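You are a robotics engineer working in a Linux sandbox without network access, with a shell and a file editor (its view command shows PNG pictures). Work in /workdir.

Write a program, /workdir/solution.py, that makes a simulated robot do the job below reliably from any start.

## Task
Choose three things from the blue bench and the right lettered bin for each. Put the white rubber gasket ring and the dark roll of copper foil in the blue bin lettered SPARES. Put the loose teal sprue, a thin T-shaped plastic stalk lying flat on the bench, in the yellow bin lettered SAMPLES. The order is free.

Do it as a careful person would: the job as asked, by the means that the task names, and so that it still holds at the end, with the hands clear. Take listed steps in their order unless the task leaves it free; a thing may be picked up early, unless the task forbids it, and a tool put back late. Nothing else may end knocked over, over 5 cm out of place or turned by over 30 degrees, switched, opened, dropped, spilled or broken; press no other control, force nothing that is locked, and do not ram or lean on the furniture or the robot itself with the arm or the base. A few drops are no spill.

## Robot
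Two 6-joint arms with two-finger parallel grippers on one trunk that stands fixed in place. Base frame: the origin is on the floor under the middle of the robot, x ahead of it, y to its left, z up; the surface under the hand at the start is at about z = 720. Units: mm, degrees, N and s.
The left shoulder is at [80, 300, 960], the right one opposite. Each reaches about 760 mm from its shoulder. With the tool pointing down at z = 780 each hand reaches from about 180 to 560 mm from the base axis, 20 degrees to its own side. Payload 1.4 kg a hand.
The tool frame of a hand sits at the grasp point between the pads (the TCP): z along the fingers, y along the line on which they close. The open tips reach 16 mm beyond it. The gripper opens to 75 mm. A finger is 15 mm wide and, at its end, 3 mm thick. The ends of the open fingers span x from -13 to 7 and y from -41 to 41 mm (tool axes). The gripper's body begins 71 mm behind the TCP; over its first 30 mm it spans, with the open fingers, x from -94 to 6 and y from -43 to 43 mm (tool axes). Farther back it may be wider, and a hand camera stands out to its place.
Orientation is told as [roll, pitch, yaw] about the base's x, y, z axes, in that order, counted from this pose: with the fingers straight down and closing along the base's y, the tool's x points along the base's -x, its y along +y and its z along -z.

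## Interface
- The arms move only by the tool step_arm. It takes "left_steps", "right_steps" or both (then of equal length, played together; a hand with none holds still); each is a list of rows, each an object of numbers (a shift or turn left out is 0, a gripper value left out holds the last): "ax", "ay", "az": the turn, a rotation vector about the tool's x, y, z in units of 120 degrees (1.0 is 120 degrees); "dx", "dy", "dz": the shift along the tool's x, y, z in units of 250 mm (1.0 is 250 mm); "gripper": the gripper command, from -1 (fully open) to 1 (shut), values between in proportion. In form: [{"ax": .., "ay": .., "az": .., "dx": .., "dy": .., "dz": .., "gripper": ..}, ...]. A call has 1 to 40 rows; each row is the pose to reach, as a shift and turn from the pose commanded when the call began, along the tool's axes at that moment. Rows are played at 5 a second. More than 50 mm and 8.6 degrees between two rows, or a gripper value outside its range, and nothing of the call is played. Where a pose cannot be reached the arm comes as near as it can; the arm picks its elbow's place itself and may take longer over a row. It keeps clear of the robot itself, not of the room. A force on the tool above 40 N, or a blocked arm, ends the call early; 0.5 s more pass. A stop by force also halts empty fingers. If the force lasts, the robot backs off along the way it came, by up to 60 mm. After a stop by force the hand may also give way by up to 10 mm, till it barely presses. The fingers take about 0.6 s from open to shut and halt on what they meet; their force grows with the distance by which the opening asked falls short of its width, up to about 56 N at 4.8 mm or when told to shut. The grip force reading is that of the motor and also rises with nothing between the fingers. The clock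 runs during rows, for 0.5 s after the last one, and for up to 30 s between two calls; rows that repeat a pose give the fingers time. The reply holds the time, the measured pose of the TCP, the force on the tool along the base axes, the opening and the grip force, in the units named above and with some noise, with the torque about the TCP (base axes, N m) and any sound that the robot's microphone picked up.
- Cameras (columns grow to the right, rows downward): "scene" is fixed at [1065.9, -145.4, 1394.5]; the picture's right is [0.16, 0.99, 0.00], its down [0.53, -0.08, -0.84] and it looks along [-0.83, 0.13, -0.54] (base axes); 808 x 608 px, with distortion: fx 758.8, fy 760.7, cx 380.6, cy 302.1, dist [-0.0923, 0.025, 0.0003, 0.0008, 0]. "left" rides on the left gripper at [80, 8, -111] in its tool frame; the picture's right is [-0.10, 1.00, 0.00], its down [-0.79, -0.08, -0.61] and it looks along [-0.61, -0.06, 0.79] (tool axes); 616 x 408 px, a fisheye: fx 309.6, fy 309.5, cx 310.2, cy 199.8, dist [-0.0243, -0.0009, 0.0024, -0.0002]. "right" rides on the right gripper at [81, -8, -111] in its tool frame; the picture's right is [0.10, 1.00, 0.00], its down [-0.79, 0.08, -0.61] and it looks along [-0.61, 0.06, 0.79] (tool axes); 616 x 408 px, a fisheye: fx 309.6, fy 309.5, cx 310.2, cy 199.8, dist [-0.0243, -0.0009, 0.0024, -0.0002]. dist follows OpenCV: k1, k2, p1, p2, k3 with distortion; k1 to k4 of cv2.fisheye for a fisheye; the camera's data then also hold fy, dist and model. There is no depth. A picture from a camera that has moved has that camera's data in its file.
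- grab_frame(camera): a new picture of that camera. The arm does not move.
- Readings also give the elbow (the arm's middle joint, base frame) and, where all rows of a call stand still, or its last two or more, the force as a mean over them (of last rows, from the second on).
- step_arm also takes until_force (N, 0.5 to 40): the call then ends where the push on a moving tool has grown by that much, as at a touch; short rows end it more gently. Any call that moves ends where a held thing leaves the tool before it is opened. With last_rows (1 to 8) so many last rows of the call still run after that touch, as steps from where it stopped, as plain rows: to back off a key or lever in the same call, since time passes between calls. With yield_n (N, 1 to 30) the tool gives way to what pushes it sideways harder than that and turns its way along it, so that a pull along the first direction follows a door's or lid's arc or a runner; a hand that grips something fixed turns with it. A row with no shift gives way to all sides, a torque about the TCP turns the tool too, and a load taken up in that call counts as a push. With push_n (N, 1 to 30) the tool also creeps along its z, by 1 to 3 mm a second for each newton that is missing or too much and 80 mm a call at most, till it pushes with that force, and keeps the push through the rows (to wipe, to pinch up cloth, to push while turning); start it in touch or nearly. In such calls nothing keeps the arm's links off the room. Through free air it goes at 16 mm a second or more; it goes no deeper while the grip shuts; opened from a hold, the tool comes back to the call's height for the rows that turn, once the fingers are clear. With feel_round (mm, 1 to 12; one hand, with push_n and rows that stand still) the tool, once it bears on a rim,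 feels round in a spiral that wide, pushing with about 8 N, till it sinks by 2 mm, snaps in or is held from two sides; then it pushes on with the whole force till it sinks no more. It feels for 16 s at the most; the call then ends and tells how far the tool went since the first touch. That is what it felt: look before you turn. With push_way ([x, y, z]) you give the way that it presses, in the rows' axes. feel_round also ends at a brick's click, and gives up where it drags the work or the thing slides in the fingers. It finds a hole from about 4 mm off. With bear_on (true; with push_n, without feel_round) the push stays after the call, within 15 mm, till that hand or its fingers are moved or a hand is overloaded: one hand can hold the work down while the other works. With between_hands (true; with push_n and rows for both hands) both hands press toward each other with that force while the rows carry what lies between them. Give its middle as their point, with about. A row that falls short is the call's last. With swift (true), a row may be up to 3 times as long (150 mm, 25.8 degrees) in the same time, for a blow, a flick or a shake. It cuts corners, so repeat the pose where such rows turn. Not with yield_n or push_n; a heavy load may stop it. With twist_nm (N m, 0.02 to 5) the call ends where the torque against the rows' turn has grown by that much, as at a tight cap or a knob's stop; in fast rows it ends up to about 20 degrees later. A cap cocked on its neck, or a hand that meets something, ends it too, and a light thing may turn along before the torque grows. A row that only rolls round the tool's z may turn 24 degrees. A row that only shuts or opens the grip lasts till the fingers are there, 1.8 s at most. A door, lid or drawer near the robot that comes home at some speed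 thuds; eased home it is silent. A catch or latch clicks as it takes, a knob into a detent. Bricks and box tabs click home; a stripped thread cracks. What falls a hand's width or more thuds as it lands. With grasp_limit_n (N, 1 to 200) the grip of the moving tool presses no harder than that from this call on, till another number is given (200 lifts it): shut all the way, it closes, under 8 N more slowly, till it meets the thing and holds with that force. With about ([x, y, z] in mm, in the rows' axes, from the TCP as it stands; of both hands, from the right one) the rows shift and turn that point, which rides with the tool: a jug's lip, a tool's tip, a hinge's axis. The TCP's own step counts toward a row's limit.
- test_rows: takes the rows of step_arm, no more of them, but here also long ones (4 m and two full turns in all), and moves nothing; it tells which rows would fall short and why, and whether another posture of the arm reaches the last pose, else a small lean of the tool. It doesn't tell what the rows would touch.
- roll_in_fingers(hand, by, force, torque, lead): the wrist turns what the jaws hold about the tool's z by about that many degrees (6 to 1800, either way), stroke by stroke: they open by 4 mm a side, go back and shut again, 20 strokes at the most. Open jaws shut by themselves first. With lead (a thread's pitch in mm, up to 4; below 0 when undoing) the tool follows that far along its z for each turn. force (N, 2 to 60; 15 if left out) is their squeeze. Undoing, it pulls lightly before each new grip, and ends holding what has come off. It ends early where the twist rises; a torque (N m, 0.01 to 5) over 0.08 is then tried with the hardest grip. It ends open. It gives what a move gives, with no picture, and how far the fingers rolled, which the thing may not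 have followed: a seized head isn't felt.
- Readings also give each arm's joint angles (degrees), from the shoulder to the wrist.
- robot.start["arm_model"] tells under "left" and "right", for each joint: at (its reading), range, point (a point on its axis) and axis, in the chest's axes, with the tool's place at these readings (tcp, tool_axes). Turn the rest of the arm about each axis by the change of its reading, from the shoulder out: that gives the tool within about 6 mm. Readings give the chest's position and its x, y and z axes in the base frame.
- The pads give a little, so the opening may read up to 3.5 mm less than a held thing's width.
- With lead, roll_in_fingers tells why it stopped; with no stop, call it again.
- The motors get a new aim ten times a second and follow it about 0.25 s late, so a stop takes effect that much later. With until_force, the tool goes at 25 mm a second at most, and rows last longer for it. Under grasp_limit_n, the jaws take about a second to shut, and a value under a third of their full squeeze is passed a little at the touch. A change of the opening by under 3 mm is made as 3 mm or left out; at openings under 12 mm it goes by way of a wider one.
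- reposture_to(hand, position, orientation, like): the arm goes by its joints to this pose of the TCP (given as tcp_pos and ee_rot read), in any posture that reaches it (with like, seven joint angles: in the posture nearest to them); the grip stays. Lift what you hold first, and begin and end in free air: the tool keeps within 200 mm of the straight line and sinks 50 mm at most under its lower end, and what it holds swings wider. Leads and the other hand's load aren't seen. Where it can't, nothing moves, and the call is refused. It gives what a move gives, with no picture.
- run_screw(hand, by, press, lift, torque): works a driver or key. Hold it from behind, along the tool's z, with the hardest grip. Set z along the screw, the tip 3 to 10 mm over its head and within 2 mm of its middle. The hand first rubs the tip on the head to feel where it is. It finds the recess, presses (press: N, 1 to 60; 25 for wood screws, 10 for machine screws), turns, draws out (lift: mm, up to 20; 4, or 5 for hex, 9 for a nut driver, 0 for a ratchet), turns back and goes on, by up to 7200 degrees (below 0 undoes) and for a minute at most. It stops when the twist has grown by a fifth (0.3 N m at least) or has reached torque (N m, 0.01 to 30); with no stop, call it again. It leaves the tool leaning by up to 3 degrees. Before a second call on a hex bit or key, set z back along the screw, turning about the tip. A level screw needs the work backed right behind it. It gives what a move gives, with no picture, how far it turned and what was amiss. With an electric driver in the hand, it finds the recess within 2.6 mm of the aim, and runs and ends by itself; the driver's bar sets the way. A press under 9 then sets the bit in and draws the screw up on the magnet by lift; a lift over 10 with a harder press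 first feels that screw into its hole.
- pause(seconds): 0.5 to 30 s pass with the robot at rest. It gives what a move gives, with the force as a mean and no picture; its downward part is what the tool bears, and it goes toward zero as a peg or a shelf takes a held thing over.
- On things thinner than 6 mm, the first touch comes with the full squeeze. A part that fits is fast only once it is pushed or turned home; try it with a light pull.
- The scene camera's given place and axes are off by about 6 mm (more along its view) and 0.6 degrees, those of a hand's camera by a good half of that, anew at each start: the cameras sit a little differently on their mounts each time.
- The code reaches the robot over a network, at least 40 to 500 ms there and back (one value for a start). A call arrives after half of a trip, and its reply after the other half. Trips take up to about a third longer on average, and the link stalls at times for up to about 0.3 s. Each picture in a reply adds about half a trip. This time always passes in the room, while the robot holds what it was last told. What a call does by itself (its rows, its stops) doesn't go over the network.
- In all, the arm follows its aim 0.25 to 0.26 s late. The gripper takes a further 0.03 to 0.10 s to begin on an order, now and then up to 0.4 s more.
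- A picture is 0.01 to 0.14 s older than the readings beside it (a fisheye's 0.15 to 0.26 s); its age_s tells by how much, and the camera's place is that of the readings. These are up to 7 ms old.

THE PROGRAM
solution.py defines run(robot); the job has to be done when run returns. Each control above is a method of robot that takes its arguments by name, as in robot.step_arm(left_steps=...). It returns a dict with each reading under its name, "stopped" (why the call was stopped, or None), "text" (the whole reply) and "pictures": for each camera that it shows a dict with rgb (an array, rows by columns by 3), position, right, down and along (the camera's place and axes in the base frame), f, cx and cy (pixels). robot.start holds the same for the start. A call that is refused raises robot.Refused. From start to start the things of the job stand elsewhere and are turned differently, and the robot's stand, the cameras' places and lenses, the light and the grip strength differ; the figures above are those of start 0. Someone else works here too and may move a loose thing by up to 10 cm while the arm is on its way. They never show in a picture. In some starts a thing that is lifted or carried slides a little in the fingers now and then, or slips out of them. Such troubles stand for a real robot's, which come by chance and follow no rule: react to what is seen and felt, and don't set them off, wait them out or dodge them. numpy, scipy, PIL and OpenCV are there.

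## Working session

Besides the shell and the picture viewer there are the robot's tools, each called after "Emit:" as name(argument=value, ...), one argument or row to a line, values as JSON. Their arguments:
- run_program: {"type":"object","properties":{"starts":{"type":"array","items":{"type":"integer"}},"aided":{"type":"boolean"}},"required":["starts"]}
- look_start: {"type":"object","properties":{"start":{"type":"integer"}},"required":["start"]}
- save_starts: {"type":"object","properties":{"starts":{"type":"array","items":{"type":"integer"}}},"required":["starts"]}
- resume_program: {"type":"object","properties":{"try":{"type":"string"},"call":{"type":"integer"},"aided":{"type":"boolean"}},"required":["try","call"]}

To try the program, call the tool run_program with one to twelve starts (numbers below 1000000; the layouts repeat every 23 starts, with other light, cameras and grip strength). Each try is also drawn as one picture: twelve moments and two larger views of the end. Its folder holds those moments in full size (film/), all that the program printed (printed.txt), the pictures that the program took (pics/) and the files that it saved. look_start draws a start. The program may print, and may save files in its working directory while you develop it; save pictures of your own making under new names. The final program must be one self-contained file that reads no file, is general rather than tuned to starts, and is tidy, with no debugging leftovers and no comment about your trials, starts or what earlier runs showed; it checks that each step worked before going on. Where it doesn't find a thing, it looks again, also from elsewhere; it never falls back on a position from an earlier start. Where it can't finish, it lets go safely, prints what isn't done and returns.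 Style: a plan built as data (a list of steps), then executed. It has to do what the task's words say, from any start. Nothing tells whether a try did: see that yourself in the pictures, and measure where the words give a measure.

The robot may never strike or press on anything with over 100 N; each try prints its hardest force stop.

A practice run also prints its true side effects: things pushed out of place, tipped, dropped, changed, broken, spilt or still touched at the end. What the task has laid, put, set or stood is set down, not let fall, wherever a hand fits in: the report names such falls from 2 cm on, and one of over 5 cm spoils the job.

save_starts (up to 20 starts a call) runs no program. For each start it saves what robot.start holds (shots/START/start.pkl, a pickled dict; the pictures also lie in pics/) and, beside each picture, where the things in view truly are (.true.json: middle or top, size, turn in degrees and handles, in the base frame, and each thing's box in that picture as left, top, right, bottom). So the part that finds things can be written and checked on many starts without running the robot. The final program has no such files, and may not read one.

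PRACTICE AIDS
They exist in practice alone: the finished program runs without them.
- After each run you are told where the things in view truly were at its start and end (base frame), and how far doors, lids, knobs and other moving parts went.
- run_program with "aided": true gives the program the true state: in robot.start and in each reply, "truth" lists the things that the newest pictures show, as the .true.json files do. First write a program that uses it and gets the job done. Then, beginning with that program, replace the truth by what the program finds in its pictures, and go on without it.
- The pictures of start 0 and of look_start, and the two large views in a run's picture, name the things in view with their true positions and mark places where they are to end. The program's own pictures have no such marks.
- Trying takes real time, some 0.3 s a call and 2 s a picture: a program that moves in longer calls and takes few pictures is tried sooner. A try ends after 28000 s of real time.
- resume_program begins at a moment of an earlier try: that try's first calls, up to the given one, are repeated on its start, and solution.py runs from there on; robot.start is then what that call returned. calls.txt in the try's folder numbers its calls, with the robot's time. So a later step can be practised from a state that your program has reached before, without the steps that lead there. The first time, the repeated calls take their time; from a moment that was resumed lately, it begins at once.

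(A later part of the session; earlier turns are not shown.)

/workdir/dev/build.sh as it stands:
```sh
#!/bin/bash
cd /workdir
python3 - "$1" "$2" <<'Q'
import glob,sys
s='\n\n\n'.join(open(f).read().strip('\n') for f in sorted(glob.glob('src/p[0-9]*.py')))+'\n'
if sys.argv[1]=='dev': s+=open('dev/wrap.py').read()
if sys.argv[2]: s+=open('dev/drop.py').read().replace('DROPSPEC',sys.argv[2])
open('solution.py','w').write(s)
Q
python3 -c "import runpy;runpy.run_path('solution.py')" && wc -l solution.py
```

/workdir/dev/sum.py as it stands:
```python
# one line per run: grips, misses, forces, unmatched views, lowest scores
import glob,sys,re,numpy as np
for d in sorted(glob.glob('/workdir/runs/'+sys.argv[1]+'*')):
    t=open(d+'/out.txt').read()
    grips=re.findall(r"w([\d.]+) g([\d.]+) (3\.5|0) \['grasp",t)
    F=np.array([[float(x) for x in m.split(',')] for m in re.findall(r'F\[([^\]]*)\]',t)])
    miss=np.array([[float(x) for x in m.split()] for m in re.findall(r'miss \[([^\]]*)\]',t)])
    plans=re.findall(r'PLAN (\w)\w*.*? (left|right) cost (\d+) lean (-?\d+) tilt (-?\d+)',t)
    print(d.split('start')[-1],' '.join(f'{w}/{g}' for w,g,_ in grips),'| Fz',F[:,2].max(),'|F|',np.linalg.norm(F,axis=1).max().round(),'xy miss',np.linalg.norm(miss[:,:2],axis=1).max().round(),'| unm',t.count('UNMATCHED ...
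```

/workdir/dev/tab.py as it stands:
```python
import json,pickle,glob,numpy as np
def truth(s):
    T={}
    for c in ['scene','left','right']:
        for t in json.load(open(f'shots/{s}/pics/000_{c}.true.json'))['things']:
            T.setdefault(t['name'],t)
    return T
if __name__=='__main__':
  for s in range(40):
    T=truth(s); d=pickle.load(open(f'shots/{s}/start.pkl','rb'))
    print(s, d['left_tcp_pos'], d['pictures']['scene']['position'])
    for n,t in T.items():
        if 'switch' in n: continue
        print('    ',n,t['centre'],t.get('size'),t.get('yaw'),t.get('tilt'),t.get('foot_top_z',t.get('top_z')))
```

Emit:
run_program(
  starts=[1008,1009,1010,1011,1012,1013,1014,1015],
)

```text
start 1008: the program ran to its end; ended at 245 s after 115 calls; force stops 0; side effects: none; picture: runs/018_start1008/film.png
truly, at the start (base frame, mm): gasket ring middle [355.0, 365.0, 723.0]; spares bin middle [551.0, 255.0, 782.0], turned 162.0 degrees; roll of copper foil middle [463.0, -7.0, 762.0], turned 74.0 degrees; plastic sprue middle [339.0, -67.0, 723.0], turned -90.0 degrees; sample bin middle [464.0, -289.0, 782.0], turned 0.0 degrees; gasket pick middle [607.0, -252.0, 728.0], turned -86.0 degrees; gasket tray middle [665.0, -480.0, 731.0], turned -90.0 degrees; white rag middle [595.0, -38.0, 724.0], its own corners [[608.0, 44.0, 728.0], [652.0, -101.0, 722.0], [568.0, -110.0, 724.0], [533.0, 12.0, 723.0]], 91% lying open; power switch of the foil press middle [784.0, -395.0, 785.0], turned to 90.0 degrees (shut 0.0, open 90.0); heat switch of the foil press middle [784.0, -465.0, 785.0], turned to 90.0 degrees (shut 0.0, open 90.0)
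truly, at the end (base frame, mm): gasket ring middle [555.0, 199.0, 727.0]; spares bin middle [552.0, 254.0, 782.0], turned 162.0 degrees; roll of copper foil middle [583.0, 284.0, 766.0], turned 87.0 degrees; plastic sprue middle [465.0, -304.0, 727.0], turned 0.0 degrees; sample bin middle [464.0, -289.0, 782.0], turned 0.0 degrees; gasket pick middle [607.0, -252.0, 728.0], turned -86.0 degrees
truly, parts that move: power switch of the foil press turns from 0 (shut) to 90 (open) degrees: 90 at the start, 90 to 90 on the way, 90 at the end; heat switch of the foil press turns from 0 (shut) to 90 (open) degrees: 90 at the start, 90 to 90 on the way, 90 at the end; heated die of the foil press slides from 0 (shut) to 56 (open) mm: -0 at the start, -0 to -0 on the way, -0 at the end; dwell switch of the foil press turns from 0 (shut) to 90 (open) degrees: 0 at the start, 0 to 0 on the way, 0 at the end; stamp button of the foil press slides from 0 (shut) to 6 (open) mm: -0 at the start, -0 to -0 on the way, -0 at the end

start 1009: the program ran to its end; ended at 296 s after 113 calls; force stops 0; side effects: none; picture: runs/018_start1009/film.png
truly, at the start (base frame, mm): gasket ring middle [405.0, 365.0, 723.0]; spares bin middle [487.0, 205.0, 782.0], turned -64.0 degrees; roll of copper foil middle [495.0, 11.0, 762.0], turned 110.0 degrees; plastic sprue middle [389.0, -67.0, 723.0], turned -90.0 degrees; sample bin middle [489.0, -298.0, 782.0], turned -18.0 degrees; gasket pick middle [657.0, -252.0, 728.0], turned -86.0 degrees; white rag middle [645.0, -38.0, 724.0], its own corners [[658.0, 44.0, 728.0], [702.0, -101.0, 722.0], [618.0, -110.0, 724.0], [583.0, 12.0, 723.0]], 91% lying open; gasket tray middle [715.0, -480.0, 731.0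], turned -90.0 degrees
truly, at the end (base frame, mm): gasket ring middle [445.0, 162.0, 727.0]; spares bin middle [487.0, 205.0, 782.0], turned -63.0 degrees; roll of copper foil middle [524.0, 206.0, 766.0], turned 65.0 degrees; plastic sprue middle [486.0, -313.0, 727.0], turned -18.0 degrees; sample bin middle [488.0, -298.0, 782.0], turned -18.0 degrees
truly, parts that move: power switch of the foil press turns from 0 (shut) to 90 (open) degrees: 90 at the start, 90 to 90 on the way, 90 at the end; heat switch of the foil press turns from 0 (shut) to 90 (open) degrees: 90 at the start, 90 to 90 on the way, 90 at the end; dwell switch of the foil press turns from 0 (shut) to 90 (open) degrees: 0 at the start, 0 to 0 on the way, 0 at the end; heated die of the foil press slides from 0 (shut) to 56 (open) mm: -0 at the start, -0 to -0 on the way, -0 at the end

start 1010: the program ran to its end; ended at 330 s after 149 calls; force stops 0; side effects: none; picture: runs/018_start1010/film.png
truly, at the start (base frame, mm): gasket ring middle [405.0, 365.0, 723.0]; spares bin middle [453.0, 193.0, 782.0], turned -20.0 degrees; roll of copper foil middle [514.0, -23.0, 762.0], turned 45.0 degrees; plastic sprue middle [389.0, -67.0, 723.0], turned -90.0 degrees; sample bin middle [482.0, -298.0, 782.0], turned 17.0 degrees; gasket pick middle [657.0, -252.0, 728.0], turned -86.0 degrees; white rag middle [645.0, -38.0, 724.0], its own corners [[658.0, 44.0, 728.0], [702.0, -101.0, 722.0], [618.0, -110.0, 724.0], [583.0, 12.0, 723.0]], 91% lying open; gasket tray middle [715.0, -480.0, 731.0], turned -90.0 degrees
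truly, at the end (base frame, mm): gasket ring middle [453.0, 242.0, 727.0]; spares bin middle [453.0, 193.0, 782.0], turned -20.0 degrees; roll of copper foil middle [452.0, 150.0, 766.0], turned 29.0 degrees; plastic sprue middle [494.0, -313.0, 727.0], turned 17.0 degrees; sample bin middle [482.0, -298.0, 782.0], turned 17.0 degrees
truly, parts that move: power switch of the foil press turns from 0 (shut) to 90 (open) degrees: 90 at the start, 90 to 90 on the way, 90 at the end; heat switch of the foil press turns from 0 (shut) to 90 (open) degrees: 90 at the start, 90 to 90 on the way, 90 at the end; dwell switch of the foil press turns from 0 (shut) to 90 (open) degrees: 0 at the start, 0 to 0 on the way, 0 at the end; heated die of the foil press slides from 0 (shut) to 56 (open) mm: -0 at the start, -0 to -0 on the way, -0 at the end
Trying again, as the left hand was stopped in row 13 (left hand): the held thing left the tool; the commanded pose is now the measured one
Trying again, as the left hand was stopped in row 11 (left hand): the held thing left the tool; the commanded pose is now the measured one

start 1011: the program ran to its end; ended at 268 s after 119 calls; force stops 0; side effects: none; picture: runs/018_start1011/film.png
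truly, at the start (base frame, mm): gasket ring middle [405.0, 365.0, 723.0]; spares bin middle [553.0, 264.0, 782.0], turned 165.0 degrees; roll of copper foil middle [445.0, 9.0, 762.0], turned -115.0 degrees; plastic sprue middle [389.0, -67.0, 723.0], turned -90.0 degrees; sample bin middle [476.0, -236.0, 782.0], turned 71.0 degrees; gasket pick middle [657.0, -252.0, 728.0], turned -86.0 degrees; gasket tray middle [715.0, -480.0, 731.0], turned -90.0 degrees; white rag middle [645.0, -38.0, 724.0], its own corners [[658.0, 44.0, 728.0], [702.0, -101.0, 722.0], [618.0, -110.0, 724.0], [583.0, 12.0, 723.0]], 91% lying open
truly, at the end (base frame, mm): gasket ring middle [559.0, 210.0, 727.0]; spares bin middle [553.0, 264.0, 782.0], turned 165.0 degrees; roll of copper foil middle [578.0, 296.0, 766.0], turned -84.0 degrees; plastic sprue middle [461.0, -242.0, 727.0], turned -110.0 degrees; sample bin middle [476.0, -236.0, 782.0], turned 71.0 degrees
truly, parts that move: heat switch of the foil press turns from 0 (shut) to 90 (open) degrees: 90 at the start, 90 to 90 on the way, 90 at the end; dwell switch of the foil press turns from 0 (shut) to 90 (open) degrees: 0 at the start, 0 to 0 on the way, 0 at the end; power switch of the foil press turns from 0 (shut) to 90 (open) degrees: 90 at the start, 90 to 90 on the way, 90 at the end; heated die of the foil press slides from 0 (shut) to 56 (open) mm: -0 at the start, -0 to -0 on the way, -0 at the end

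start 1012: the program ran to its end; ended at 254 s after 114 calls; force stops 0; side effects: none; picture: runs/018_start1012/film.png
truly, at the start (base frame, mm): gasket ring middle [355.0, 365.0, 723.0]; spares bin middle [456.0, 198.0, 782.0], turned 90.0 degrees; roll of copper foil middle [488.0, -74.0, 762.0], turned -141.0 degrees; plastic sprue middle [339.0, -67.0, 723.0], turned -90.0 degrees; sample bin middle [412.0, -252.0, 782.0], turned -101.0 degrees; gasket pick middle [607.0, -252.0, 728.0], turned -86.0 degrees; gasket tray middle [665.0, -480.0, 731.0], turned -90.0 degrees; white rag middle [595.0, -38.0, 724.0], its own corners [[608.0, 44.0, 728.0], [652.0, -101.0, 722.0], [568.0, -110.0, 724.0], [533.0, 12.0, 723.0]], 91% lying open; power switch of the foil press middle [784.0, -395.0, 785.0], turned to 90.0 degrees (shut 0.0, open 90.0); heat switch of the foil press middle [784.0, -465.0, 785.0], turned to 90.0 degrees (shut 0.0, open 90.0)
truly, at the end (base frame, mm): gasket ring middle [414.0, 189.0, 727.0]; spares bin middle [456.0, 198.0, 782.0], turned 90.0 degrees; roll of copper foil middle [497.0, 177.0, 766.0], turned 174.0 degrees; plastic sprue middle [400.0, -249.0, 727.0], turned -101.0 degrees; sample bin middle [412.0, -252.0, 782.0], turned -101.0 degrees; gasket pick middle [607.0, -252.0, 728.0], turned -86.0 degrees
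truly, parts that move: power switch of the foil press turns from 0 (shut) to 90 (open) degrees: 90 at the start, 90 to 90 on the way, 90 at the end; heat switch of the foil press turns from 0 (shut) to 90 (open) degrees: 90 at the start, 90 to 90 on the way, 90 at the end; dwell switch of the foil press turns from 0 (shut) to 90 (open) degrees: 0 at the start, 0 to 0 on the way, 0 at the end; heated die of the foil press slides from 0 (shut) to 56 (open) mm: -0 at the start, -0 to -0 on the way, -0 at the end; stamp button of the foil press slides from 0 (shut) to 6 (open) mm: -0 at the start, -0 to -0 on the way, -0 at the end

start 1013: the program ran to its end; ended at 249 s after 113 calls; force stops 0; side effects: none; picture: runs/018_start1013/film.png
truly, at the start (base frame, mm): gasket ring middle [405.0, 315.0, 723.0]; spares bin middle [562.0, 165.0, 782.0], turned 4.0 degrees; roll of copper foil middle [392.0, -37.0, 762.0], turned -170.0 degrees; plastic sprue middle [389.0, -117.0, 723.0], turned -90.0 degrees; sample bin middle [496.0, -355.0, 782.0], turned -165.0 degrees; gasket pick middle [657.0, -302.0, 728.0], turned -86.0 degrees; white rag middle [645.0, -88.0, 724.0], its own corners [[658.0, -6.0, 728.0], [702.0, -151.0, 722.0], [618.0, -160.0, 724.0], [583.0, -38.0, 723.0]], 91% lying open; gasket tray middle [715.0, -530.0, 731.0], turned -90.0 degrees
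truly, at the end (base frame, mm): gasket ring middle [570.0, 87.0, 727.0]; spares bin middle [559.0, 164.0, 782.0], turned 3.0 degrees; roll of copper foil middle [575.0, 194.0, 766.0], turned -121.0 degrees; plastic sprue middle [493.0, -341.0, 727.0], turned -165.0 degrees; sample bin middle [496.0, -355.0, 782.0], turned -165.0 degrees
truly, parts that move: power switch of the foil press turns from 0 (shut) to 90 (open) degrees: 90 at the start, 90 to 90 on the way, 90 at the end; heat switch of the foil press turns from 0 (shut) to 90 (open) degrees: 90 at the start, 90 to 90 on the way, 90 at the end; heated die of the foil press slides from 0 (shut) to 56 (open) mm: -0 at the start, -0 to -0 on the way, -0 at the end; dwell switch of the foil press turns from 0 (shut) to 90 (open) degrees: 0 at the start, 0 to 0 on the way, 0 at the end

start 1014: the program ran to its end; ended at 306 s after 115 calls; force stops 0; side effects: none; picture: runs/018_start1014/film.png
truly, at the start (base frame, mm): gasket ring middle [455.0, 365.0, 723.0]; spares bin middle [498.0, 176.0, 782.0], turned -9.0 degrees; roll of copper foil middle [565.0, -75.0, 762.0], turned -178.0 degrees; plastic sprue middle [439.0, -67.0, 723.0], turned -90.0 degrees; sample bin middle [520.0, -310.0, 782.0], turned -147.0 degrees; gasket pick middle [707.0, -252.0, 728.0], turned -86.0 degrees; white rag middle [695.0, -38.0, 724.0], its own corners [[708.0, 44.0, 728.0], [752.0, -101.0, 722.0], [668.0, -110.0, 724.0], [633.0, 12.0, 723.0]], 91% lying open; gasket tray middle [765.0, -480.0, 731.0], turned -90.0 degrees
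truly, at the end (base frame, mm): gasket ring middle [494.0, 227.0, 727.0]; spares bin middle [499.0, 176.0, 782.0], turned -9.0 degrees; roll of copper foil middle [531.0, 140.0, 766.0], turned -155.0 degrees; plastic sprue middle [511.0, -301.0, 727.0], turned -147.0 degrees; sample bin middle [520.0, -310.0, 782.0], turned -147.0 degrees
truly, parts that move: heated die of the foil press slides from 0 (shut) to 56 (open) mm: -0 at the start, -0 to -0 on the way, -0 at the end; power switch of the foil press turns from 0 (shut) to 90 (open) degrees: 90 at the start, 90 to 90 on the way, 90 at the end; heat switch of the foil press turns from 0 (shut) to 90 (open) degrees: 90 at the start, 90 to 90 on the way, 90 at the end; dwell switch of the foil press turns from 0 (shut) to 90 (open) degrees: 0 at the start, 0 to 0 on the way, 0 at the end

start 1015: the program ran to its end; ended at 286 s after 113 calls; force stops 0; side effects: none; picture: runs/018_start1015/film.png
truly, at the start (base frame, mm): gasket ring middle [405.0, 365.0, 723.0]; spares bin middle [446.0, 198.0, 782.0], turned -165.0 degrees; roll of copper foil middle [537.0, 1.0, 762.0], turned 154.0 degrees; plastic sprue middle [389.0, -67.0, 723.0], turned -90.0 degrees; sample bin middle [470.0, -337.0, 782.0], turned -106.0 degrees; gasket pick middle [657.0, -252.0, 728.0], turned -86.0 degrees; white rag middle [645.0, -38.0, 724.0], its own corners [[658.0, 44.0, 728.0], [702.0, -101.0, 722.0], [618.0, -110.0, 724.0], [583.0, 12.0, 723.0]], 91% lying open; gasket tray middle [715.0, -480.0, 731.0], turned -90.0 degrees
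truly, at the end (base frame, mm): gasket ring middle [415.0, 250.0, 727.0]; spares bin middle [446.0, 198.0, 782.0], turned -165.0 degrees; roll of copper foil middle [469.0, 181.0, 766.0], turned 168.0 degrees; plastic sprue middle [457.0, -333.0, 727.0], turned -106.0 degrees; sample bin middle [470.0, -337.0, 782.0], turned -106.0 degrees
truly, parts that move: power switch of the foil press turns from 0 (shut) to 90 (open) degrees: 90 at the start, 90 to 90 on the way, 90 at the end; heat switch of the foil press turns from 0 (shut) to 90 (open) degrees: 90 at the start, 90 to 90 on the way, 90 at the end; dwell switch of the foil press turns from 0 (shut) to 90 (open) degrees: 0 at the start, 0 to 0 on the way, 0 at the end; heated die of the foil press slides from 0 (shut) to 56 (open) mm: -0 at the start, -0 to -0 on the way, -0 at the end
```

```bash
cd /workdir && python3 dev/sum.py 018; grep -n -B8 -A6 "Trying again" runs/018_start1010/out.txt | cut -c1-220
```

```text
1008 4.8/6.6 59.3/41.8 5.7/23.8 | Fz 7.3 |F| 16.0 xy miss 4.0 | unm 2 / 29 | gl29:-10,0 rl12:24,0 sr11:0,0 | stop 0 [('89', '390')]
1009 4.8/6.4 59.5/42.8 5.6/28.7 | Fz 6.6 |F| 11.0 xy miss 5.0 | unm 2 / 28 | gl28:-10,0 rl18:24,0 sr10:0,0 | stop 0 [('86', '390')]
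1010 4.7/7.2 59.4/39.2 59.4/39.9 59.0/39.3 5.8/24.9 | Fz 6.7 |F| 13.0 xy miss 7.0 | unm 2 / 38 | gl31:-10,0 rl12:24,0 rl14:24,0 rl17:30,0 sr12:0,0 | stop 5 [('118', '388')]
1011 4.8/5.9 59.3/40.4 5.5/27.9 | Fz 5.9 |F| 10.0 xy miss 5.0 | unm 2 / 31 | gl30:-10,0 rl11:24,0 sr21:0,0 | stop 1 [('98', '390')]
1012 4.4/8.9 59.1/42.7 5.5/23.7 | Fz 6.1 |F| 11.0 xy miss 5.0 | unm 2 / 28 | gl26:-20,0 rl21:30,0 sr8:10,0 | stop 1 [('85', '390')]
1013 4.8/5.4 59.2/44.0 5.5/26.3 | Fz 5.7 |F| 10.0 xy miss 10.0 | unm 3 / 28 | gl37:-10,-12 rl15:24,0 sr9:10,0 | stop 1 [('93', '390')]
1014 4.4/7.4 59.2/44.1 5.6/23.8 | Fz 5.6 |F| 15.0 xy miss 8.0 | unm 4 / 29 | gl29:-10,0 rl42:44,0 sr9:10,0 | stop 1 [('87', '390')]
1015 4.5/7.6 59.1/41.2 5.6/25.8 | Fz 6.7 |F| 13.0 xy miss 7.0 | unm 4 / 28 | gl31:-10,0 rl20:30,0 sr8:10,0 | stop 1 [('95', '374')]
93- 55   view left ok surprise at tcp [-1.1 -0.2 -0.2  0.1  0.1 -0.1] chi 1
94-      refine roll of copper foil ['l'] 0.85/1.00 [502.2 -24.1 720.    0. ] shift [-1.2  1.6  0.   0. ]
95- 56 127.5 l n 3 at[501.  -24.4 806.5] lag[ 1.4  3.3 -4.6  0.4  0.8  0.4] F[1.6, -1.3, 1.7] w74.5 g0.1   
96-        miss [ 0.7 -2.2  5.7 -0.3 -0.3 -0.1]
97- 57 129.2 l n 4 at[500.3 -23.5 782.4] lag[ 1.3  4.6 -6.3  0.5  0.9  0.4] F[-0.3, 0.0, 1.4] w74.5 g0.0   
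98-        miss [ 0.  -1.3  1.6 -0.1 -0.1 -0. ]
99- 58 132.0 l n 7 at[501.2 -22.3 781.8] lag[ 0.4  3.4 -5.7  0.5  0.9  0.3] F[3.2, -2.2, 2.8] w59.4 g39.2 0 ['grasp_limit_n'] 
100- 59 135.8 l n21 at[502.1 -22.5 895.3] lag[ 0.4  3.4 -5.7  0.5  0.9  0.3] F[-7.9, 5.5, -1.9] w19.8 g0.0   stopped in row 13 (left hand): the held thing left the tool; the commanded pose is now the measured one
101:Trying again, as the left hand was stopped in row 13 (left hand): the held thing left the tool; the commanded pose is now the measured one
102- 60 137.7 l n 3 at[502.3 -22.6 895.6] lag[ 0.3  3.5 -6.   0.4  1.   0.2] F[-0.2, -0.1, 0.1] w74.9 g0.1 75.0 ['grasp_limit_n'] 
103- 61 142.3 l n18 at[ 301.7  383.1 1006.8] lag[-2.1  4.2  3.   0.4  1.   0.7] F[-0.4, -0.6, -0.9] w74.9 g0.0   
104- 61 142.3 r n 6 at[ 299.4 -388.9 1009.1] lag[ 0.2  1.8  2.8  0.1 -0.7 -0.4] F[-0.7, 0.6, -1.2] w0.0 g43.2   
105- 63   view left ok surprise at tcp [-0.1 -0.6  0.  -0.2  0.   0. ] chi 1
106- 64   view right ok surprise at tcp [-0.2  0.8 -0.3  0.1  0.1 -0.1] chi 1
107-      search roll of copper foil 3 0.67/2.83 [531.7   5.2 720.    0. ]
--
126- 74 166.6 l n 6 at[528.9   6.7 808.7] lag[-1.   5.5 -9.2  0.4  1.   0.3] F[3.3, -2.2, 0.7] w74.9 g0.1   
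127-        miss [ 1.  -1.7 -0.1 -0.1  0.  -0.1]
128- 75   view left ok surprise at tcp [-0.2 -0.1 -0.2  0.   0.  -0. ] chi 0
129-      refine roll of copper foil ['l'] 0.77/0.81 [530.7   6.3 720.    0. ] shift [ 0.4 -0.7  0.   0. ]
130- 76 168.8 l n 3 at[530.6   6.6 795.4] lag[ -3.3   6.6 -15.9   0.9   1.6   0.2] F[0.0, 0.7, 2.1] w74.9 g0.1   
131-        miss [ 2.3 -1.1  6.6 -0.5 -0.7  0. ]
132- 77 171.8 l n 7 at[530.    7.5 792. ] lag[ -2.6   5.6 -12.5   0.8   1.5   0.1] F[-3.3, 1.9, 2.3] w59.4 g39.9 0 ['grasp_limit_n'] 
133- 78 175.2 l n21 at[531.1   5.8 887.9] lag[ -2.6   5.6 -12.5   0.8   1.5   0.1] F[-0.3, 0.7, -1.5] w24.5 g0.1   stopped in row 11 (left hand): the held thing left the tool; the commanded pose is now the measured one
134:Trying again, as the left hand was stopped in row 11 (left hand): the held thing left the tool; the commanded pose is now the measured one
135- 79 177.0 l n 3 at[532.5   5.8 892.1] lag[ -4.    5.6 -16.8   1.2   1.7   0.1] F[-6.6, 3.4, -1.3] w74.9 g0.0 75.0 ['grasp_limit_n'] 
136- 80 181.8 l n18 at[ 303.5  386.6 1006.7] lag[-3.9  0.5  3.   0.8  1.3  0.1] F[4.0, 1.4, 1.5] w74.9 g0.0   
137- 80 181.8 r n 6 at[ 299.4 -388.8 1009.4] lag[ 0.3  1.7  3.  -0.  -0.7 -0.2] F[-1.0, 1.1, -2.3] w0.0 g42.9   
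138- 82   view left ok surprise at tcp [-0.4  0.4 -0.2  0.1  0.1  0.1] chi 2
139- 83   view right ok surprise at tcp [ 0.2  0.4  0.2 -0.  -0.   0.1] chi 1
140-      search roll of copper foil 3 0.74/2.94 [516.2 -22.  720.    0. ]
```

View /workdir/runs/018_start1010/film.png

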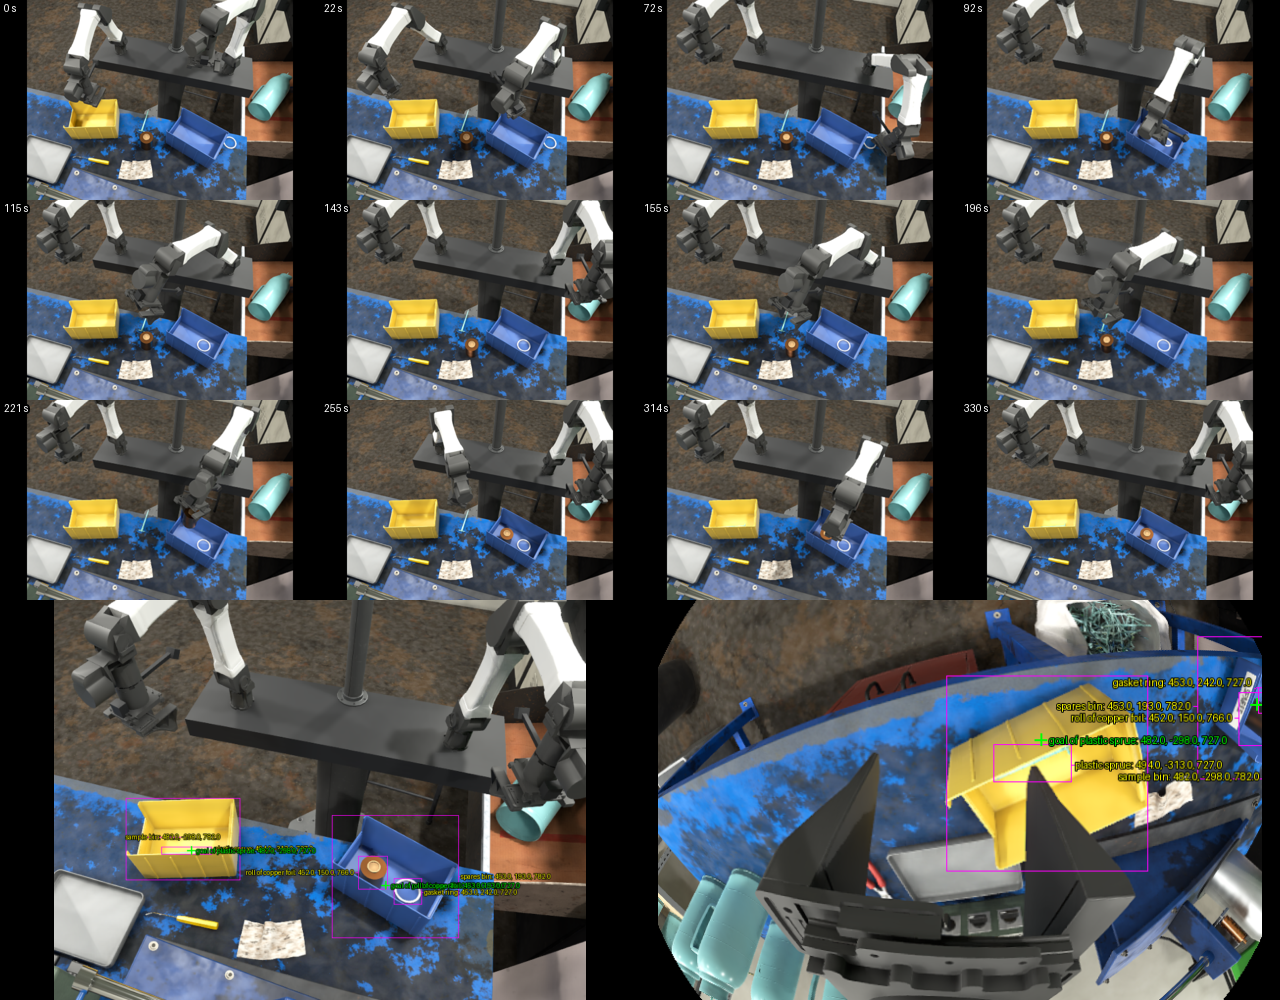

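```bash
cd /workdir && dev/build.sh dev "SPRUE, (1,2,2)"
```

```text
1581 solution.py
```

Emit:
run_program(
  starts=[230,233,236,239,242,245],
  aided=true,
)

```text
start 230: the program ran to its end; ended at 275 s after 135 calls; force stops 0; side effects: none; picture: runs/019_start230/film.png
truly, at the start (base frame, mm): gasket ring middle [355.0, 365.0, 723.0]; spares bin middle [456.0, 198.0, 782.0], turned 90.0 degrees; roll of copper foil middle [488.0, -74.0, 762.0], turned -141.0 degrees; plastic sprue middle [339.0, -67.0, 723.0], turned -90.0 degrees; sample bin middle [412.0, -252.0, 782.0], turned -101.0 degrees; gasket pick middle [607.0, -252.0, 728.0], turned -86.0 degrees; gasket tray middle [665.0, -480.0, 731.0], turned -90.0 degrees; white rag middle [595.0, -38.0, 724.0], its own corners [[608.0, 44.0, 728.0], [652.0, -101.0, 722.0], [568.0, -110.0, 724.0], [533.0, 12.0, 723.0]], 91% lying open; power switch of the foil press middle [784.0, -395.0, 785.0], turned to 90.0 degrees (shut 0.0, open 90.0); heat switch of the foil press middle [784.0, -465.0, 785.0], turned to 90.0 degrees (shut 0.0, open 90.0)
truly, at the end (base frame, mm): gasket ring middle [414.0, 189.0, 727.0]; spares bin middle [456.0, 198.0, 782.0], turned 90.0 degrees; roll of copper foil middle [495.0, 174.0, 766.0], turned 173.0 degrees; plastic sprue middle [401.0, -251.0, 727.0], turned -101.0 degrees; sample bin middle [412.0, -252.0, 782.0], turned -101.0 degrees; gasket pick middle [607.0, -252.0, 728.0], turned -86.0 degrees
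truly, parts that move: power switch of the foil press turns from 0 (shut) to 90 (open) degrees: 90 at the start, 90 to 90 on the way, 90 at the end; heat switch of the foil press turns from 0 (shut) to 90 (open) degrees: 90 at the start, 90 to 90 on the way, 90 at the end; dwell switch of the foil press turns from 0 (shut) to 90 (open) degrees: 0 at the start, 0 to 0 on the way, 0 at the end; heated die of the foil press slides from 0 (shut) to 56 (open) mm: -0 at the start, -0 to -0 on the way, -0 at the end; stamp button of the foil press slides from 0 (shut) to 6 (open) mm: -0 at the start, -0 to -0 on the way, -0 at the end
Trying again, as a move was stopped by a made slip

start 233: the program ran to its end; ended at 318 s after 134 calls; force stops 0; side effects: none; picture: runs/019_start233/film.png
truly, at the start (base frame, mm): gasket ring middle [405.0, 365.0, 723.0]; spares bin middle [446.0, 198.0, 782.0], turned -165.0 degrees; roll of copper foil middle [537.0, 1.0, 762.0], turned 154.0 degrees; plastic sprue middle [389.0, -67.0, 723.0], turned -90.0 degrees; sample bin middle [470.0, -337.0, 782.0], turned -106.0 degrees; gasket pick middle [657.0, -252.0, 728.0], turned -86.0 degrees; white rag middle [645.0, -38.0, 724.0], its own corners [[658.0, 44.0, 728.0], [702.0, -101.0, 722.0], [618.0, -110.0, 724.0], [583.0, 12.0, 723.0]], 91% lying open; gasket tray middle [715.0, -480.0, 731.0], turned -90.0 degrees
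truly, at the end (base frame, mm): gasket ring middle [414.0, 248.0, 727.0]; spares bin middle [446.0, 198.0, 782.0], turned -165.0 degrees; roll of copper foil middle [476.0, 184.0, 766.0], turned 169.0 degrees; plastic sprue middle [457.0, -331.0, 727.0], turned 74.0 degrees; sample bin middle [470.0, -337.0, 782.0], turned -106.0 degrees
truly, parts that move: power switch of the foil press turns from 0 (shut) to 90 (open) degrees: 90 at the start, 90 to 90 on the way, 90 at the end; heat switch of the foil press turns from 0 (shut) to 90 (open) degrees: 90 at the start, 90 to 90 on the way, 90 at the end; dwell switch of the foil press turns from 0 (shut) to 90 (open) degrees: 0 at the start, 0 to 0 on the way, 0 at the end; heated die of the foil press slides from 0 (shut) to 56 (open) mm: -0 at the start, -0 to -0 on the way, -0 at the end; left red cupboard door turns from 0 (shut) to 105 (open) degrees: 0 at the start, 0 to 0 on the way, 0 at the end
Trying again, as a move was stopped by a made slip

start 236: the program ran to its end; ended at 305 s after 130 calls; force stops 0; side effects: none; picture: runs/019_start236/film.png
truly, at the start (base frame, mm): gasket ring middle [355.0, 365.0, 723.0]; spares bin middle [465.0, 187.0, 782.0], turned 110.0 degrees; roll of copper foil middle [450.0, 20.0, 762.0], turned -169.0 degrees; plastic sprue middle [339.0, -67.0, 723.0], turned -90.0 degrees; sample bin middle [420.0, -368.0, 782.0], turned -20.0 degrees; gasket pick middle [607.0, -252.0, 728.0], turned -86.0 degrees; gasket tray middle [665.0, -480.0, 731.0], turned -90.0 degrees; white rag middle [595.0, -38.0, 724.0], its own corners [[608.0, 44.0, 728.0], [652.0, -101.0, 722.0], [568.0, -110.0, 724.0], [533.0, 12.0, 723.0]], 91% lying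 open; power switch of the foil press middle [784.0, -395.0, 785.0], turned to 90.0 degrees (shut 0.0, open 90.0); heat switch of the foil press middle [784.0, -465.0, 785.0], turned to 90.0 degrees (shut 0.0, open 90.0)
truly, at the end (base frame, mm): gasket ring middle [420.0, 182.0, 727.0]; spares bin middle [465.0, 187.0, 782.0], turned 110.0 degrees; roll of copper foil middle [507.0, 195.0, 766.0], turned -167.0 degrees; plastic sprue middle [409.0, -385.0, 727.0], turned -20.0 degrees; sample bin middle [420.0, -368.0, 782.0], turned -20.0 degrees
truly, parts that move: power switch of the foil press turns from 0 (shut) to 90 (open) degrees: 90 at the start, 90 to 90 on the way, 90 at the end; heat switch of the foil press turns from 0 (shut) to 90 (open) degrees: 90 at the start, 90 to 90 on the way, 90 at the end; heated die of the foil press slides from 0 (shut) to 56 (open) mm: -0 at the start, -0 to -0 on the way, -0 at the end; dwell switch of the foil press turns from 0 (shut) to 90 (open) degrees: 0 at the start, 0 to 0 on the way, 0 at the end; stamp button of the foil press slides from 0 (shut) to 6 (open) mm: -0 at the start, -0 to -0 on the way, -0 at the end; left red cupboard door turns from 0 (shut) to 105 (open) degrees: 0 at the start, 0 to 0 on the way, 0 at the end
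Trying again, as a move was stopped by a made slip

start 239: the program ran to its end; ended at 228 s after 106 calls; force stops 0; side effects: stray sprue was dropped, not set down; plastic sprue was let fall 15 cm into its place; picture: runs/019_start239/film.png
truly, at the start (base frame, mm): gasket ring middle [355.0, 365.0, 723.0]; spares bin middle [555.0, 224.0, 782.0], turned 160.0 degrees; roll of copper foil middle [457.0, 19.0, 762.0], turned 52.0 degrees; plastic sprue middle [339.0, -67.0, 723.0], turned -90.0 degrees; sample bin middle [405.0, -236.0, 782.0], turned 64.0 degrees; gasket pick middle [607.0, -252.0, 728.0], turned -86.0 degrees; gasket tray middle [665.0, -480.0, 731.0], turned -90.0 degrees; white rag middle [595.0, -38.0, 724.0], its own corners [[608.0, 44.0, 728.0], [652.0, -101.0, 722.0], [568.0, -110.0, 724.0], [533.0, 12.0, 723.0]], 91% lying open; power switch of the foil press middle [784.0, -395.0, 785.0], turned to 90.0 degrees (shut 0.0, open 90.0); heat switch of the foil press middle [784.0, -465.0, 785.0], turned to 90.0 degrees (shut 0.0, open 90.0)
truly, at the end (base frame, mm): gasket ring middle [550.0, 167.0, 727.0]; spares bin middle [554.0, 224.0, 782.0], turned 160.0 degrees; roll of copper foil middle [581.0, 254.0, 766.0], turned 61.0 degrees; plastic sprue middle [408.0, -136.0, 723.0], turned -119.0 degrees; sample bin middle [405.0, -236.0, 782.0], turned 64.0 degrees; gasket pick middle [607.0, -252.0, 728.0], turned -86.0 degrees
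truly, parts that move: power switch of the foil press turns from 0 (shut) to 90 (open) degrees: 90 at the start, 90 to 90 on the way, 90 at the end; heat switch of the foil press turns from 0 (shut) to 90 (open) degrees: 90 at the start, 90 to 90 on the way, 90 at the end; heated die of the foil press slides from 0 (shut) to 56 (open) mm: -0 at the start, -0 to -0 on the way, -0 at the end; dwell switch of the foil press turns from 0 (shut) to 90 (open) degrees: 0 at the start, 0 to 0 on the way, 0 at the end; stamp button of the foil press slides from 0 (shut) to 6 (open) mm: -0 at the start, -0 to -0 on the way, -0 at the end
Trying again, as a move was stopped by a made slip
Not done: stow sprue SAMPLES bin: no hand can take the sprue to the SAMPLES bin
Not done: confirm sprue SAMPLES bin: no hand can take the sprue to the SAMPLES bin

start 242: the program ran to its end; ended at 325 s after 133 calls; force stops 0; side effects: none; picture: runs/019_start242/film.png
truly, at the start (base frame, mm): gasket ring middle [455.0, 415.0, 723.0]; spares bin middle [500.0, 245.0, 782.0], turned 72.0 degrees; roll of copper foil middle [563.0, -16.0, 762.0], turned 93.0 degrees; plastic sprue middle [439.0, -17.0, 723.0], turned -90.0 degrees; sample bin middle [467.0, -261.0, 782.0], turned -172.0 degrees; gasket pick middle [707.0, -202.0, 728.0], turned -86.0 degrees; gasket tray middle [765.0, -430.0, 731.0], turned -90.0 degrees; white rag middle [695.0, 12.0, 724.0], its own corners [[708.0, 94.0, 728.0], [752.0, -51.0, 722.0], [668.0, -60.0, 724.0], [633.0, 62.0, 723.0]], 91% lying open
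truly, at the end (base frame, mm): gasket ring middle [452.0, 242.0, 727.0]; spares bin middle [500.0, 245.0, 782.0], turned 72.0 degrees; roll of copper foil middle [548.0, 243.0, 766.0], turned 180.0 degrees; plastic sprue middle [465.0, -261.0, 727.0], turned 7.0 degrees; sample bin middle [467.0, -261.0, 782.0], turned -172.0 degrees
truly, parts that move: heated die of the foil press slides from 0 (shut) to 56 (open) mm: -0 at the start, -0 to -0 on the way, -0 at the end; power switch of the foil press turns from 0 (shut) to 90 (open) degrees: 90 at the start, 90 to 90 on the way, 90 at the end; heat switch of the foil press turns from 0 (shut) to 90 (open) degrees: 90 at the start, 90 to 90 on the way, 90 at the end; left red cupboard door turns from 0 (shut) to 105 (open) degrees: 0 at the start, 0 to 0 on the way, 0 at the end
Trying again, as the right hand was stopped by a made slip

start 245: the program ran to its end; ended at 239 s after 109 calls; force stops 0; side effects: stray sprue was dropped, not set down; plastic sprue was let fall 16 cm into its place; picture: runs/019_start245/film.png
truly, at the start (base frame, mm): gasket ring middle [405.0, 365.0, 723.0]; spares bin middle [461.0, 241.0, 782.0], turned -98.0 degrees; roll of copper foil middle [526.0, 1.0, 762.0], turned -45.0 degrees; plastic sprue middle [389.0, -67.0, 723.0], turned -90.0 degrees; sample bin middle [417.0, -246.0, 782.0], turned -174.0 degrees; gasket pick middle [657.0, -252.0, 728.0], turned -86.0 degrees; white rag middle [645.0, -38.0, 724.0], its own corners [[658.0, 44.0, 728.0], [702.0, -101.0, 722.0], [618.0, -110.0, 724.0], [583.0, 12.0, 723.0]], 91% lying open; gasket tray middle [715.0, -480.0, 731.0], turned -90.0 degrees
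truly, at the end (base frame, mm): gasket ring middle [404.0, 230.0, 727.0]; spares bin middle [461.0, 241.0, 782.0], turned -97.0 degrees; roll of copper foil middle [496.0, 250.0, 766.0], turned 83.0 degrees; plastic sprue middle [397.0, -198.0, 727.0], turned -139.0 degrees; sample bin middle [417.0, -246.0, 782.0], turned -174.0 degrees
truly, parts that move: power switch of the foil press turns from 0 (shut) to 90 (open) degrees: 90 at the start, 90 to 90 on the way, 90 at the end; heat switch of the foil press turns from 0 (shut) to 90 (open) degrees: 90 at the start, 90 to 90 on the way, 90 at the end; dwell switch of the foil press turns from 0 (shut) to 90 (open) degrees: 0 at the start, 0 to 0 on the way, 0 at the end; heated die of the foil press slides from 0 (shut) to 56 (open) mm: -0 at the start, -0 to -0 on the way, -0 at the end
Trying again, as a move was stopped by a made slip
Not done: stow sprue SAMPLES bin: no hand can take the sprue to the SAMPLES bin
Not done: confirm sprue SAMPLES bin: no hand can take the sprue to the SAMPLES bin
```

```bash
cd /workdir && for f in runs/*/printed.txt; do if grep -q "Trying again" $f && ! grep -q "made slip" $f; then echo "$f: $(grep 'Trying again' $f | sed 's/Trying again, as //' | cut -c1-70 | tr '\n' '|')"; fi; done; ls runs | wc -l; grep -n -A22 "MADE SLIP" runs/019_start239/out.txt | cut -c1-200 | head -40
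```

```text
runs/007_start203/printed.txt: the left hand does not get to its place|
runs/007_start206/printed.txt: the roll of copper foil has moved|the left hand does not get to its place|the left hand does not get to its place|
runs/007_start208/printed.txt: the left hand does not get to its place|
runs/007_start209/printed.txt: the gasket ring is not in the fingers|
runs/008_start212/printed.txt: a move was stopped (stopped in row 8 (left hand): the held thing left |the roll of copper foil has moved|the roll of copper foil has moved|the roll of copper foil has moved|the roll of copper foil has moved|the left hand was stopped (stopped in row 4 (left hand): the force on |the left hand does not get to its place|the roll of copper foil has moved|the roll of copper foil moved|the roll of copper foil has moved|the roll of copper foil has moved|the roll of copper foil has moved|the roll of copper foil has moved|the roll of copper foil has moved|the roll of copper foil has moved|the roll of copper foil has moved|
runs/008_start213/printed.txt: the roll of copper foil has moved|the roll of copper foil has moved|the roll of copper foil has moved|
runs/008_start218/printed.txt: the SPARES bin moved|the roll of copper foil is not between the fingers|
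runs/008_start219/printed.txt: the left hand was stopped (stopped in row 4 (left hand): the force on |the left hand was stopped (stopped in row 3 (left hand): the force on |
runs/008_start220/printed.txt: the left hand was stopped (stopped in row 3 (left hand): the force on |the roll of copper foil has moved|the roll of copper foil has moved|the roll of copper foil moved|the left hand was stopped (stopped in row 4 (left hand): the force on |the left hand was stopped (stopped in row 2 (left hand): the force on |the roll of copper foil is not between the fingers|
runs/008_start221/printed.txt: the roll of copper foil has moved|the roll of copper foil has moved|the roll of copper foil moved|
runs/010_start221/printed.txt: a move was stopped in row 6 (left hand): the held thing left the tool;|
runs/017_start1001/printed.txt: the roll of copper foil is not where it was|
runs/017_start1006/printed.txt: the roll of copper foil is not where it was|
runs/018_start1010/printed.txt: the left hand was stopped in row 13 (left hand): the held thing left t|the left hand was stopped in row 11 (left hand): the held thing left t|
82
176:   MADE SLIP
177- 91 199.8 r n 6 at[ 406.5 -217.6  921.9] lag[ 0.7  2.  10.7  0.4 -0.7  0. ] F[0.0, 0.3, -1.3] w0.0 g0.0   stopped by a made slip
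178-Trying again, as a move was stopped by a made slip
179- 92 201.5 r n 3 at[ 406.6 -217.7  921.9] lag[ 0.6  2.1 10.7  0.4 -0.7  0. ] F[3.2, 1.1, 0.8] w25.9 g0.0 26 ['grasp_limit_n'] 
180- 93 204.6 l n 6 at[ 298.7  383.5 1015.2] lag[ 1.5  3.8 16.5 -0.2 -0.2 -0.2] F[-0.4, 0.1, 0.3] w74.9 g0.2   
181- 93 204.6 r n10 at[ 303.6 -389.3 1013.8] lag[-4.   2.1  7.5  0.2 -0.1 -0.1] F[3.7, -0.4, 2.2] w25.9 g0.0   
182- 95   view left ok surprise at tcp [ 0.1  0.2  0.3 -0.1 -0.1  0.1] chi 1
183- 96   view right ok surprise at tcp [-0.6  0.9  0.   0.1  0.1  0. ] chi 1
184-      search sprue 3 1.00/1.00 [ 414.9 -137.2  720.   149.8]
185-Not done: stow sprue SAMPLES bin: no hand can take the sprue to the SAMPLES bin
186- 97 213.3 l n12 at[547.5 219.2 929.1] lag[ 6.   0.7 17.4  0.1 -0.8 -0.1] F[0.4, 0.1, 0.6] w0.0 g37.6 0  
187- 98   view left ok surprise at tcp [-0.2  0.1 -0.  -0.   0.1  0. ] chi 0
188-      refine gasket ring ['l', 's'] 0.64/1.66 [561.  162.5 724.   69. ] shift [ 0.3 -0.4  0.   0. ]
189-100 216.2 l n 6 at[547.5 219.4 928.9] lag[ 5.9  0.5 18.5  0.1 -0.8 -0.1] F[-4.8, 0.6, -0.6] w0.0 g37.4 0  
190-101   view left ok surprise at tcp [-0.1 -0.   0.1 -0.   0.  -0. ] chi 0
191-      refine roll of copper foil ['l', 's'] 0.69/2.00 [591.9 248.5 724.  -21. ] shift [ 0.5 -1.5  0.   0. ]
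192-103 220.4 l n12 at[ 301.2  384.4 1013.4] lag[-0.9  2.9 17.8 -0.4 -0.2 -0.6] F[3.0, 0.9, 1.7] w0.0 g37.5   
193-104 223.3 r n10 at[ 438.4 -237.2  932.4] lag[2.2 4.2 5.  0.1 0.  0.1] F[-5.3, -1.4, -2.0] w0.0 g39.5 0  
194-105   view right ok surprise at tcp [ 0.2 -1.3  1.   0.  -0.1 -0.2] chi 2
195-      refine sprue ['r', 's'] 1.00/1.00 [ 415.  -137.2  720.   149.8] shift [ 0.   0.   0.  -0.1]
196-Not done: confirm sprue SAMPLES bin: no hand can take the sprue to the SAMPLES bin
197-107 227.8 l n 6 at[ 299.1  383.8 1013.2] lag[ 1.1  3.5 17.3 -0.1 -0.5 -0.4] F[1.4, 1.4, 1.7] w74.9 g0.0 75.0  
198-107 227.8 r n10 at[ 303.2 -389.2 1008.5] lag[-3.6  2.1  6.7  0.4 -0.  -0.2] F[2.9, 1.1, 1.5] w74.9 g0.0 75.0  
```

```bash
cd /workdir && cat dev/lib.py dev/t38.py | head -90
```

```text
import sys,time,pickle,glob
sys.path.insert(0,'/workdir/dev')
for f in sorted(glob.glob('/workdir/src/p[0-9]*.py')): exec(compile(open(f).read(),f,'exec'))
cv2.setNumThreads(0);np.set_printoptions(precision=1,suppress=True,linewidth=200)
def loadset(s):
    L=pickle.load(open(f'/workdir/runs/004_start{s}/log.pkl','rb'));T={};V=[]
    for w,r,rd in L:
        for t in r.get('truth',[]): T[t['name']]=t
        if w=='grab':
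            for n,p in r['pictures'].items(): V.append(View(n,p,rd));V[-1].reading=rd
    return V,T
def sheet(ims,out,cols,scale=1):
    ims=[cv2.resize(i,None,fx=scale,fy=scale,interpolation=cv2.INTER_AREA if scale<1 else cv2.INTER_CUBIC) for i in ims]
    h=max(i.shape[0] for i in ims);w=max(i.shape[1] for i in ims)
    S=np.zeros((h*((len(ims)+cols-1)//cols),w*cols,3),np.uint8)
    for k,i in enumerate(ims): S[k//cols*h:k//cols*h+i.shape[0],k%cols*w:k%cols*w+i.shape[1]]=i
    cv2.imwrite(out,S[...,::-1])
def masked(v):
    im=v.rgb.copy();c,_=cv2.findContours(v.free,cv2.RETR_LIST,cv2.CHAIN_APPROX_NONE);cv2.drawContours(im,c,-1,(255,0,255),1);return im
# planner Monte Carlo with the roll displaced:  t38.py mode seed count
exec(open('/workdir/dev/lib.py').read())
from tab import truth
NAMES={'sample bin':SAMPLES,'spares bin':SPARES,'roll of copper foil':ROLL,'gasket ring':RING,'plastic sprue':SPRUE}
class Fake: start=pickle.load(open('/workdir/shots/0/start.pkl','rb'))
def job_for(s):
    T=truth(s)
    if s+23<40: T={**truth(s+23),**T}
    j=Job(Fake)
    for n,m in NAMES.items(): j.things[m].seat=frame(np.r_[T[n]['centre'][:2],BENCH],np.radians(T[n].get('yaw',0)+90)*Z)
    x0,y0=T['gasket ring']['centre'][:2]
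    j.paint=np.float32((SEARCH_GRID.x>x0-85)&(SEARCH_GRID.x<x0+190)&(SEARCH_GRID.y<y0+90)&(SEARCH_GRID.y>y0-900))
    return j
def chain(j,name,b):
    out=[]
    for _ in range(3):
        th=j.things[name]
        try: t=j.choose_transfer(th,j.things[b])
        except Trouble: return out+['NONE']
        g=th.grips[t.grip].pose
        out.append(f'{t.hand[0]} c{t.cost:.0f} ln{-np.degrees(np.arcsin(g[2,0])):.0f},{np.degrees(np.arcsin(g[2,1])):.0f}')
        th.seat=t.place.seat
        if j.things[b].holds(th.seat[:3,3]): return out
    return out+['LOOP']
if __name__=='__main__':
    mode=sys.argv[1]; rng=np.random.default_rng(int(sys.argv[2]))
    for s in [s for s in range(23) if s!=18][int(sys.argv[2])%2::2]:
        try: j=job_for(s)
        except KeyError: continue
        t0=time.time(); r0=chain(j,RING,SPARES); home=j.things[ROLL].seat; res=[]
        for k in range(int(sys.argv[3])):
            if mode=='lying': j.things[ROLL]=LyingRoll(ROLL)
            th=j.things[ROLL]
            while True:
                a=rng.uniform(0,6.3); p=home[:3,3]+rng.uniform(60,100)*np.array([np.cos(a),np.sin(a),0])
                th.seat=frame(p,rng.uniform(0,6.3)*Z)
                room=room_around(transform(th.seat,th.hull),j.others(th))
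                if room>8 and not any(b.holds(p) for b in j.bins) and p[0]>330: break
            c=chain(j,ROLL,SPARES)
            rad=min(np.hypot(p[0]-60,p[1]-y) for y in (300,-300))
            res.append('.' if len(c)==1 and c[0]!='NONE' else f"[{' > '.join(c)} room{room:.0f} r{rad:.0f}]")
        print(s,r0,*res,f'{time.time()-t0:.0f}s',flush=True)
```

```bash
cd /workdir && dev/build.sh dev "ROLL, (1,1,2,2)"
```

```text
1581 solution.py
```

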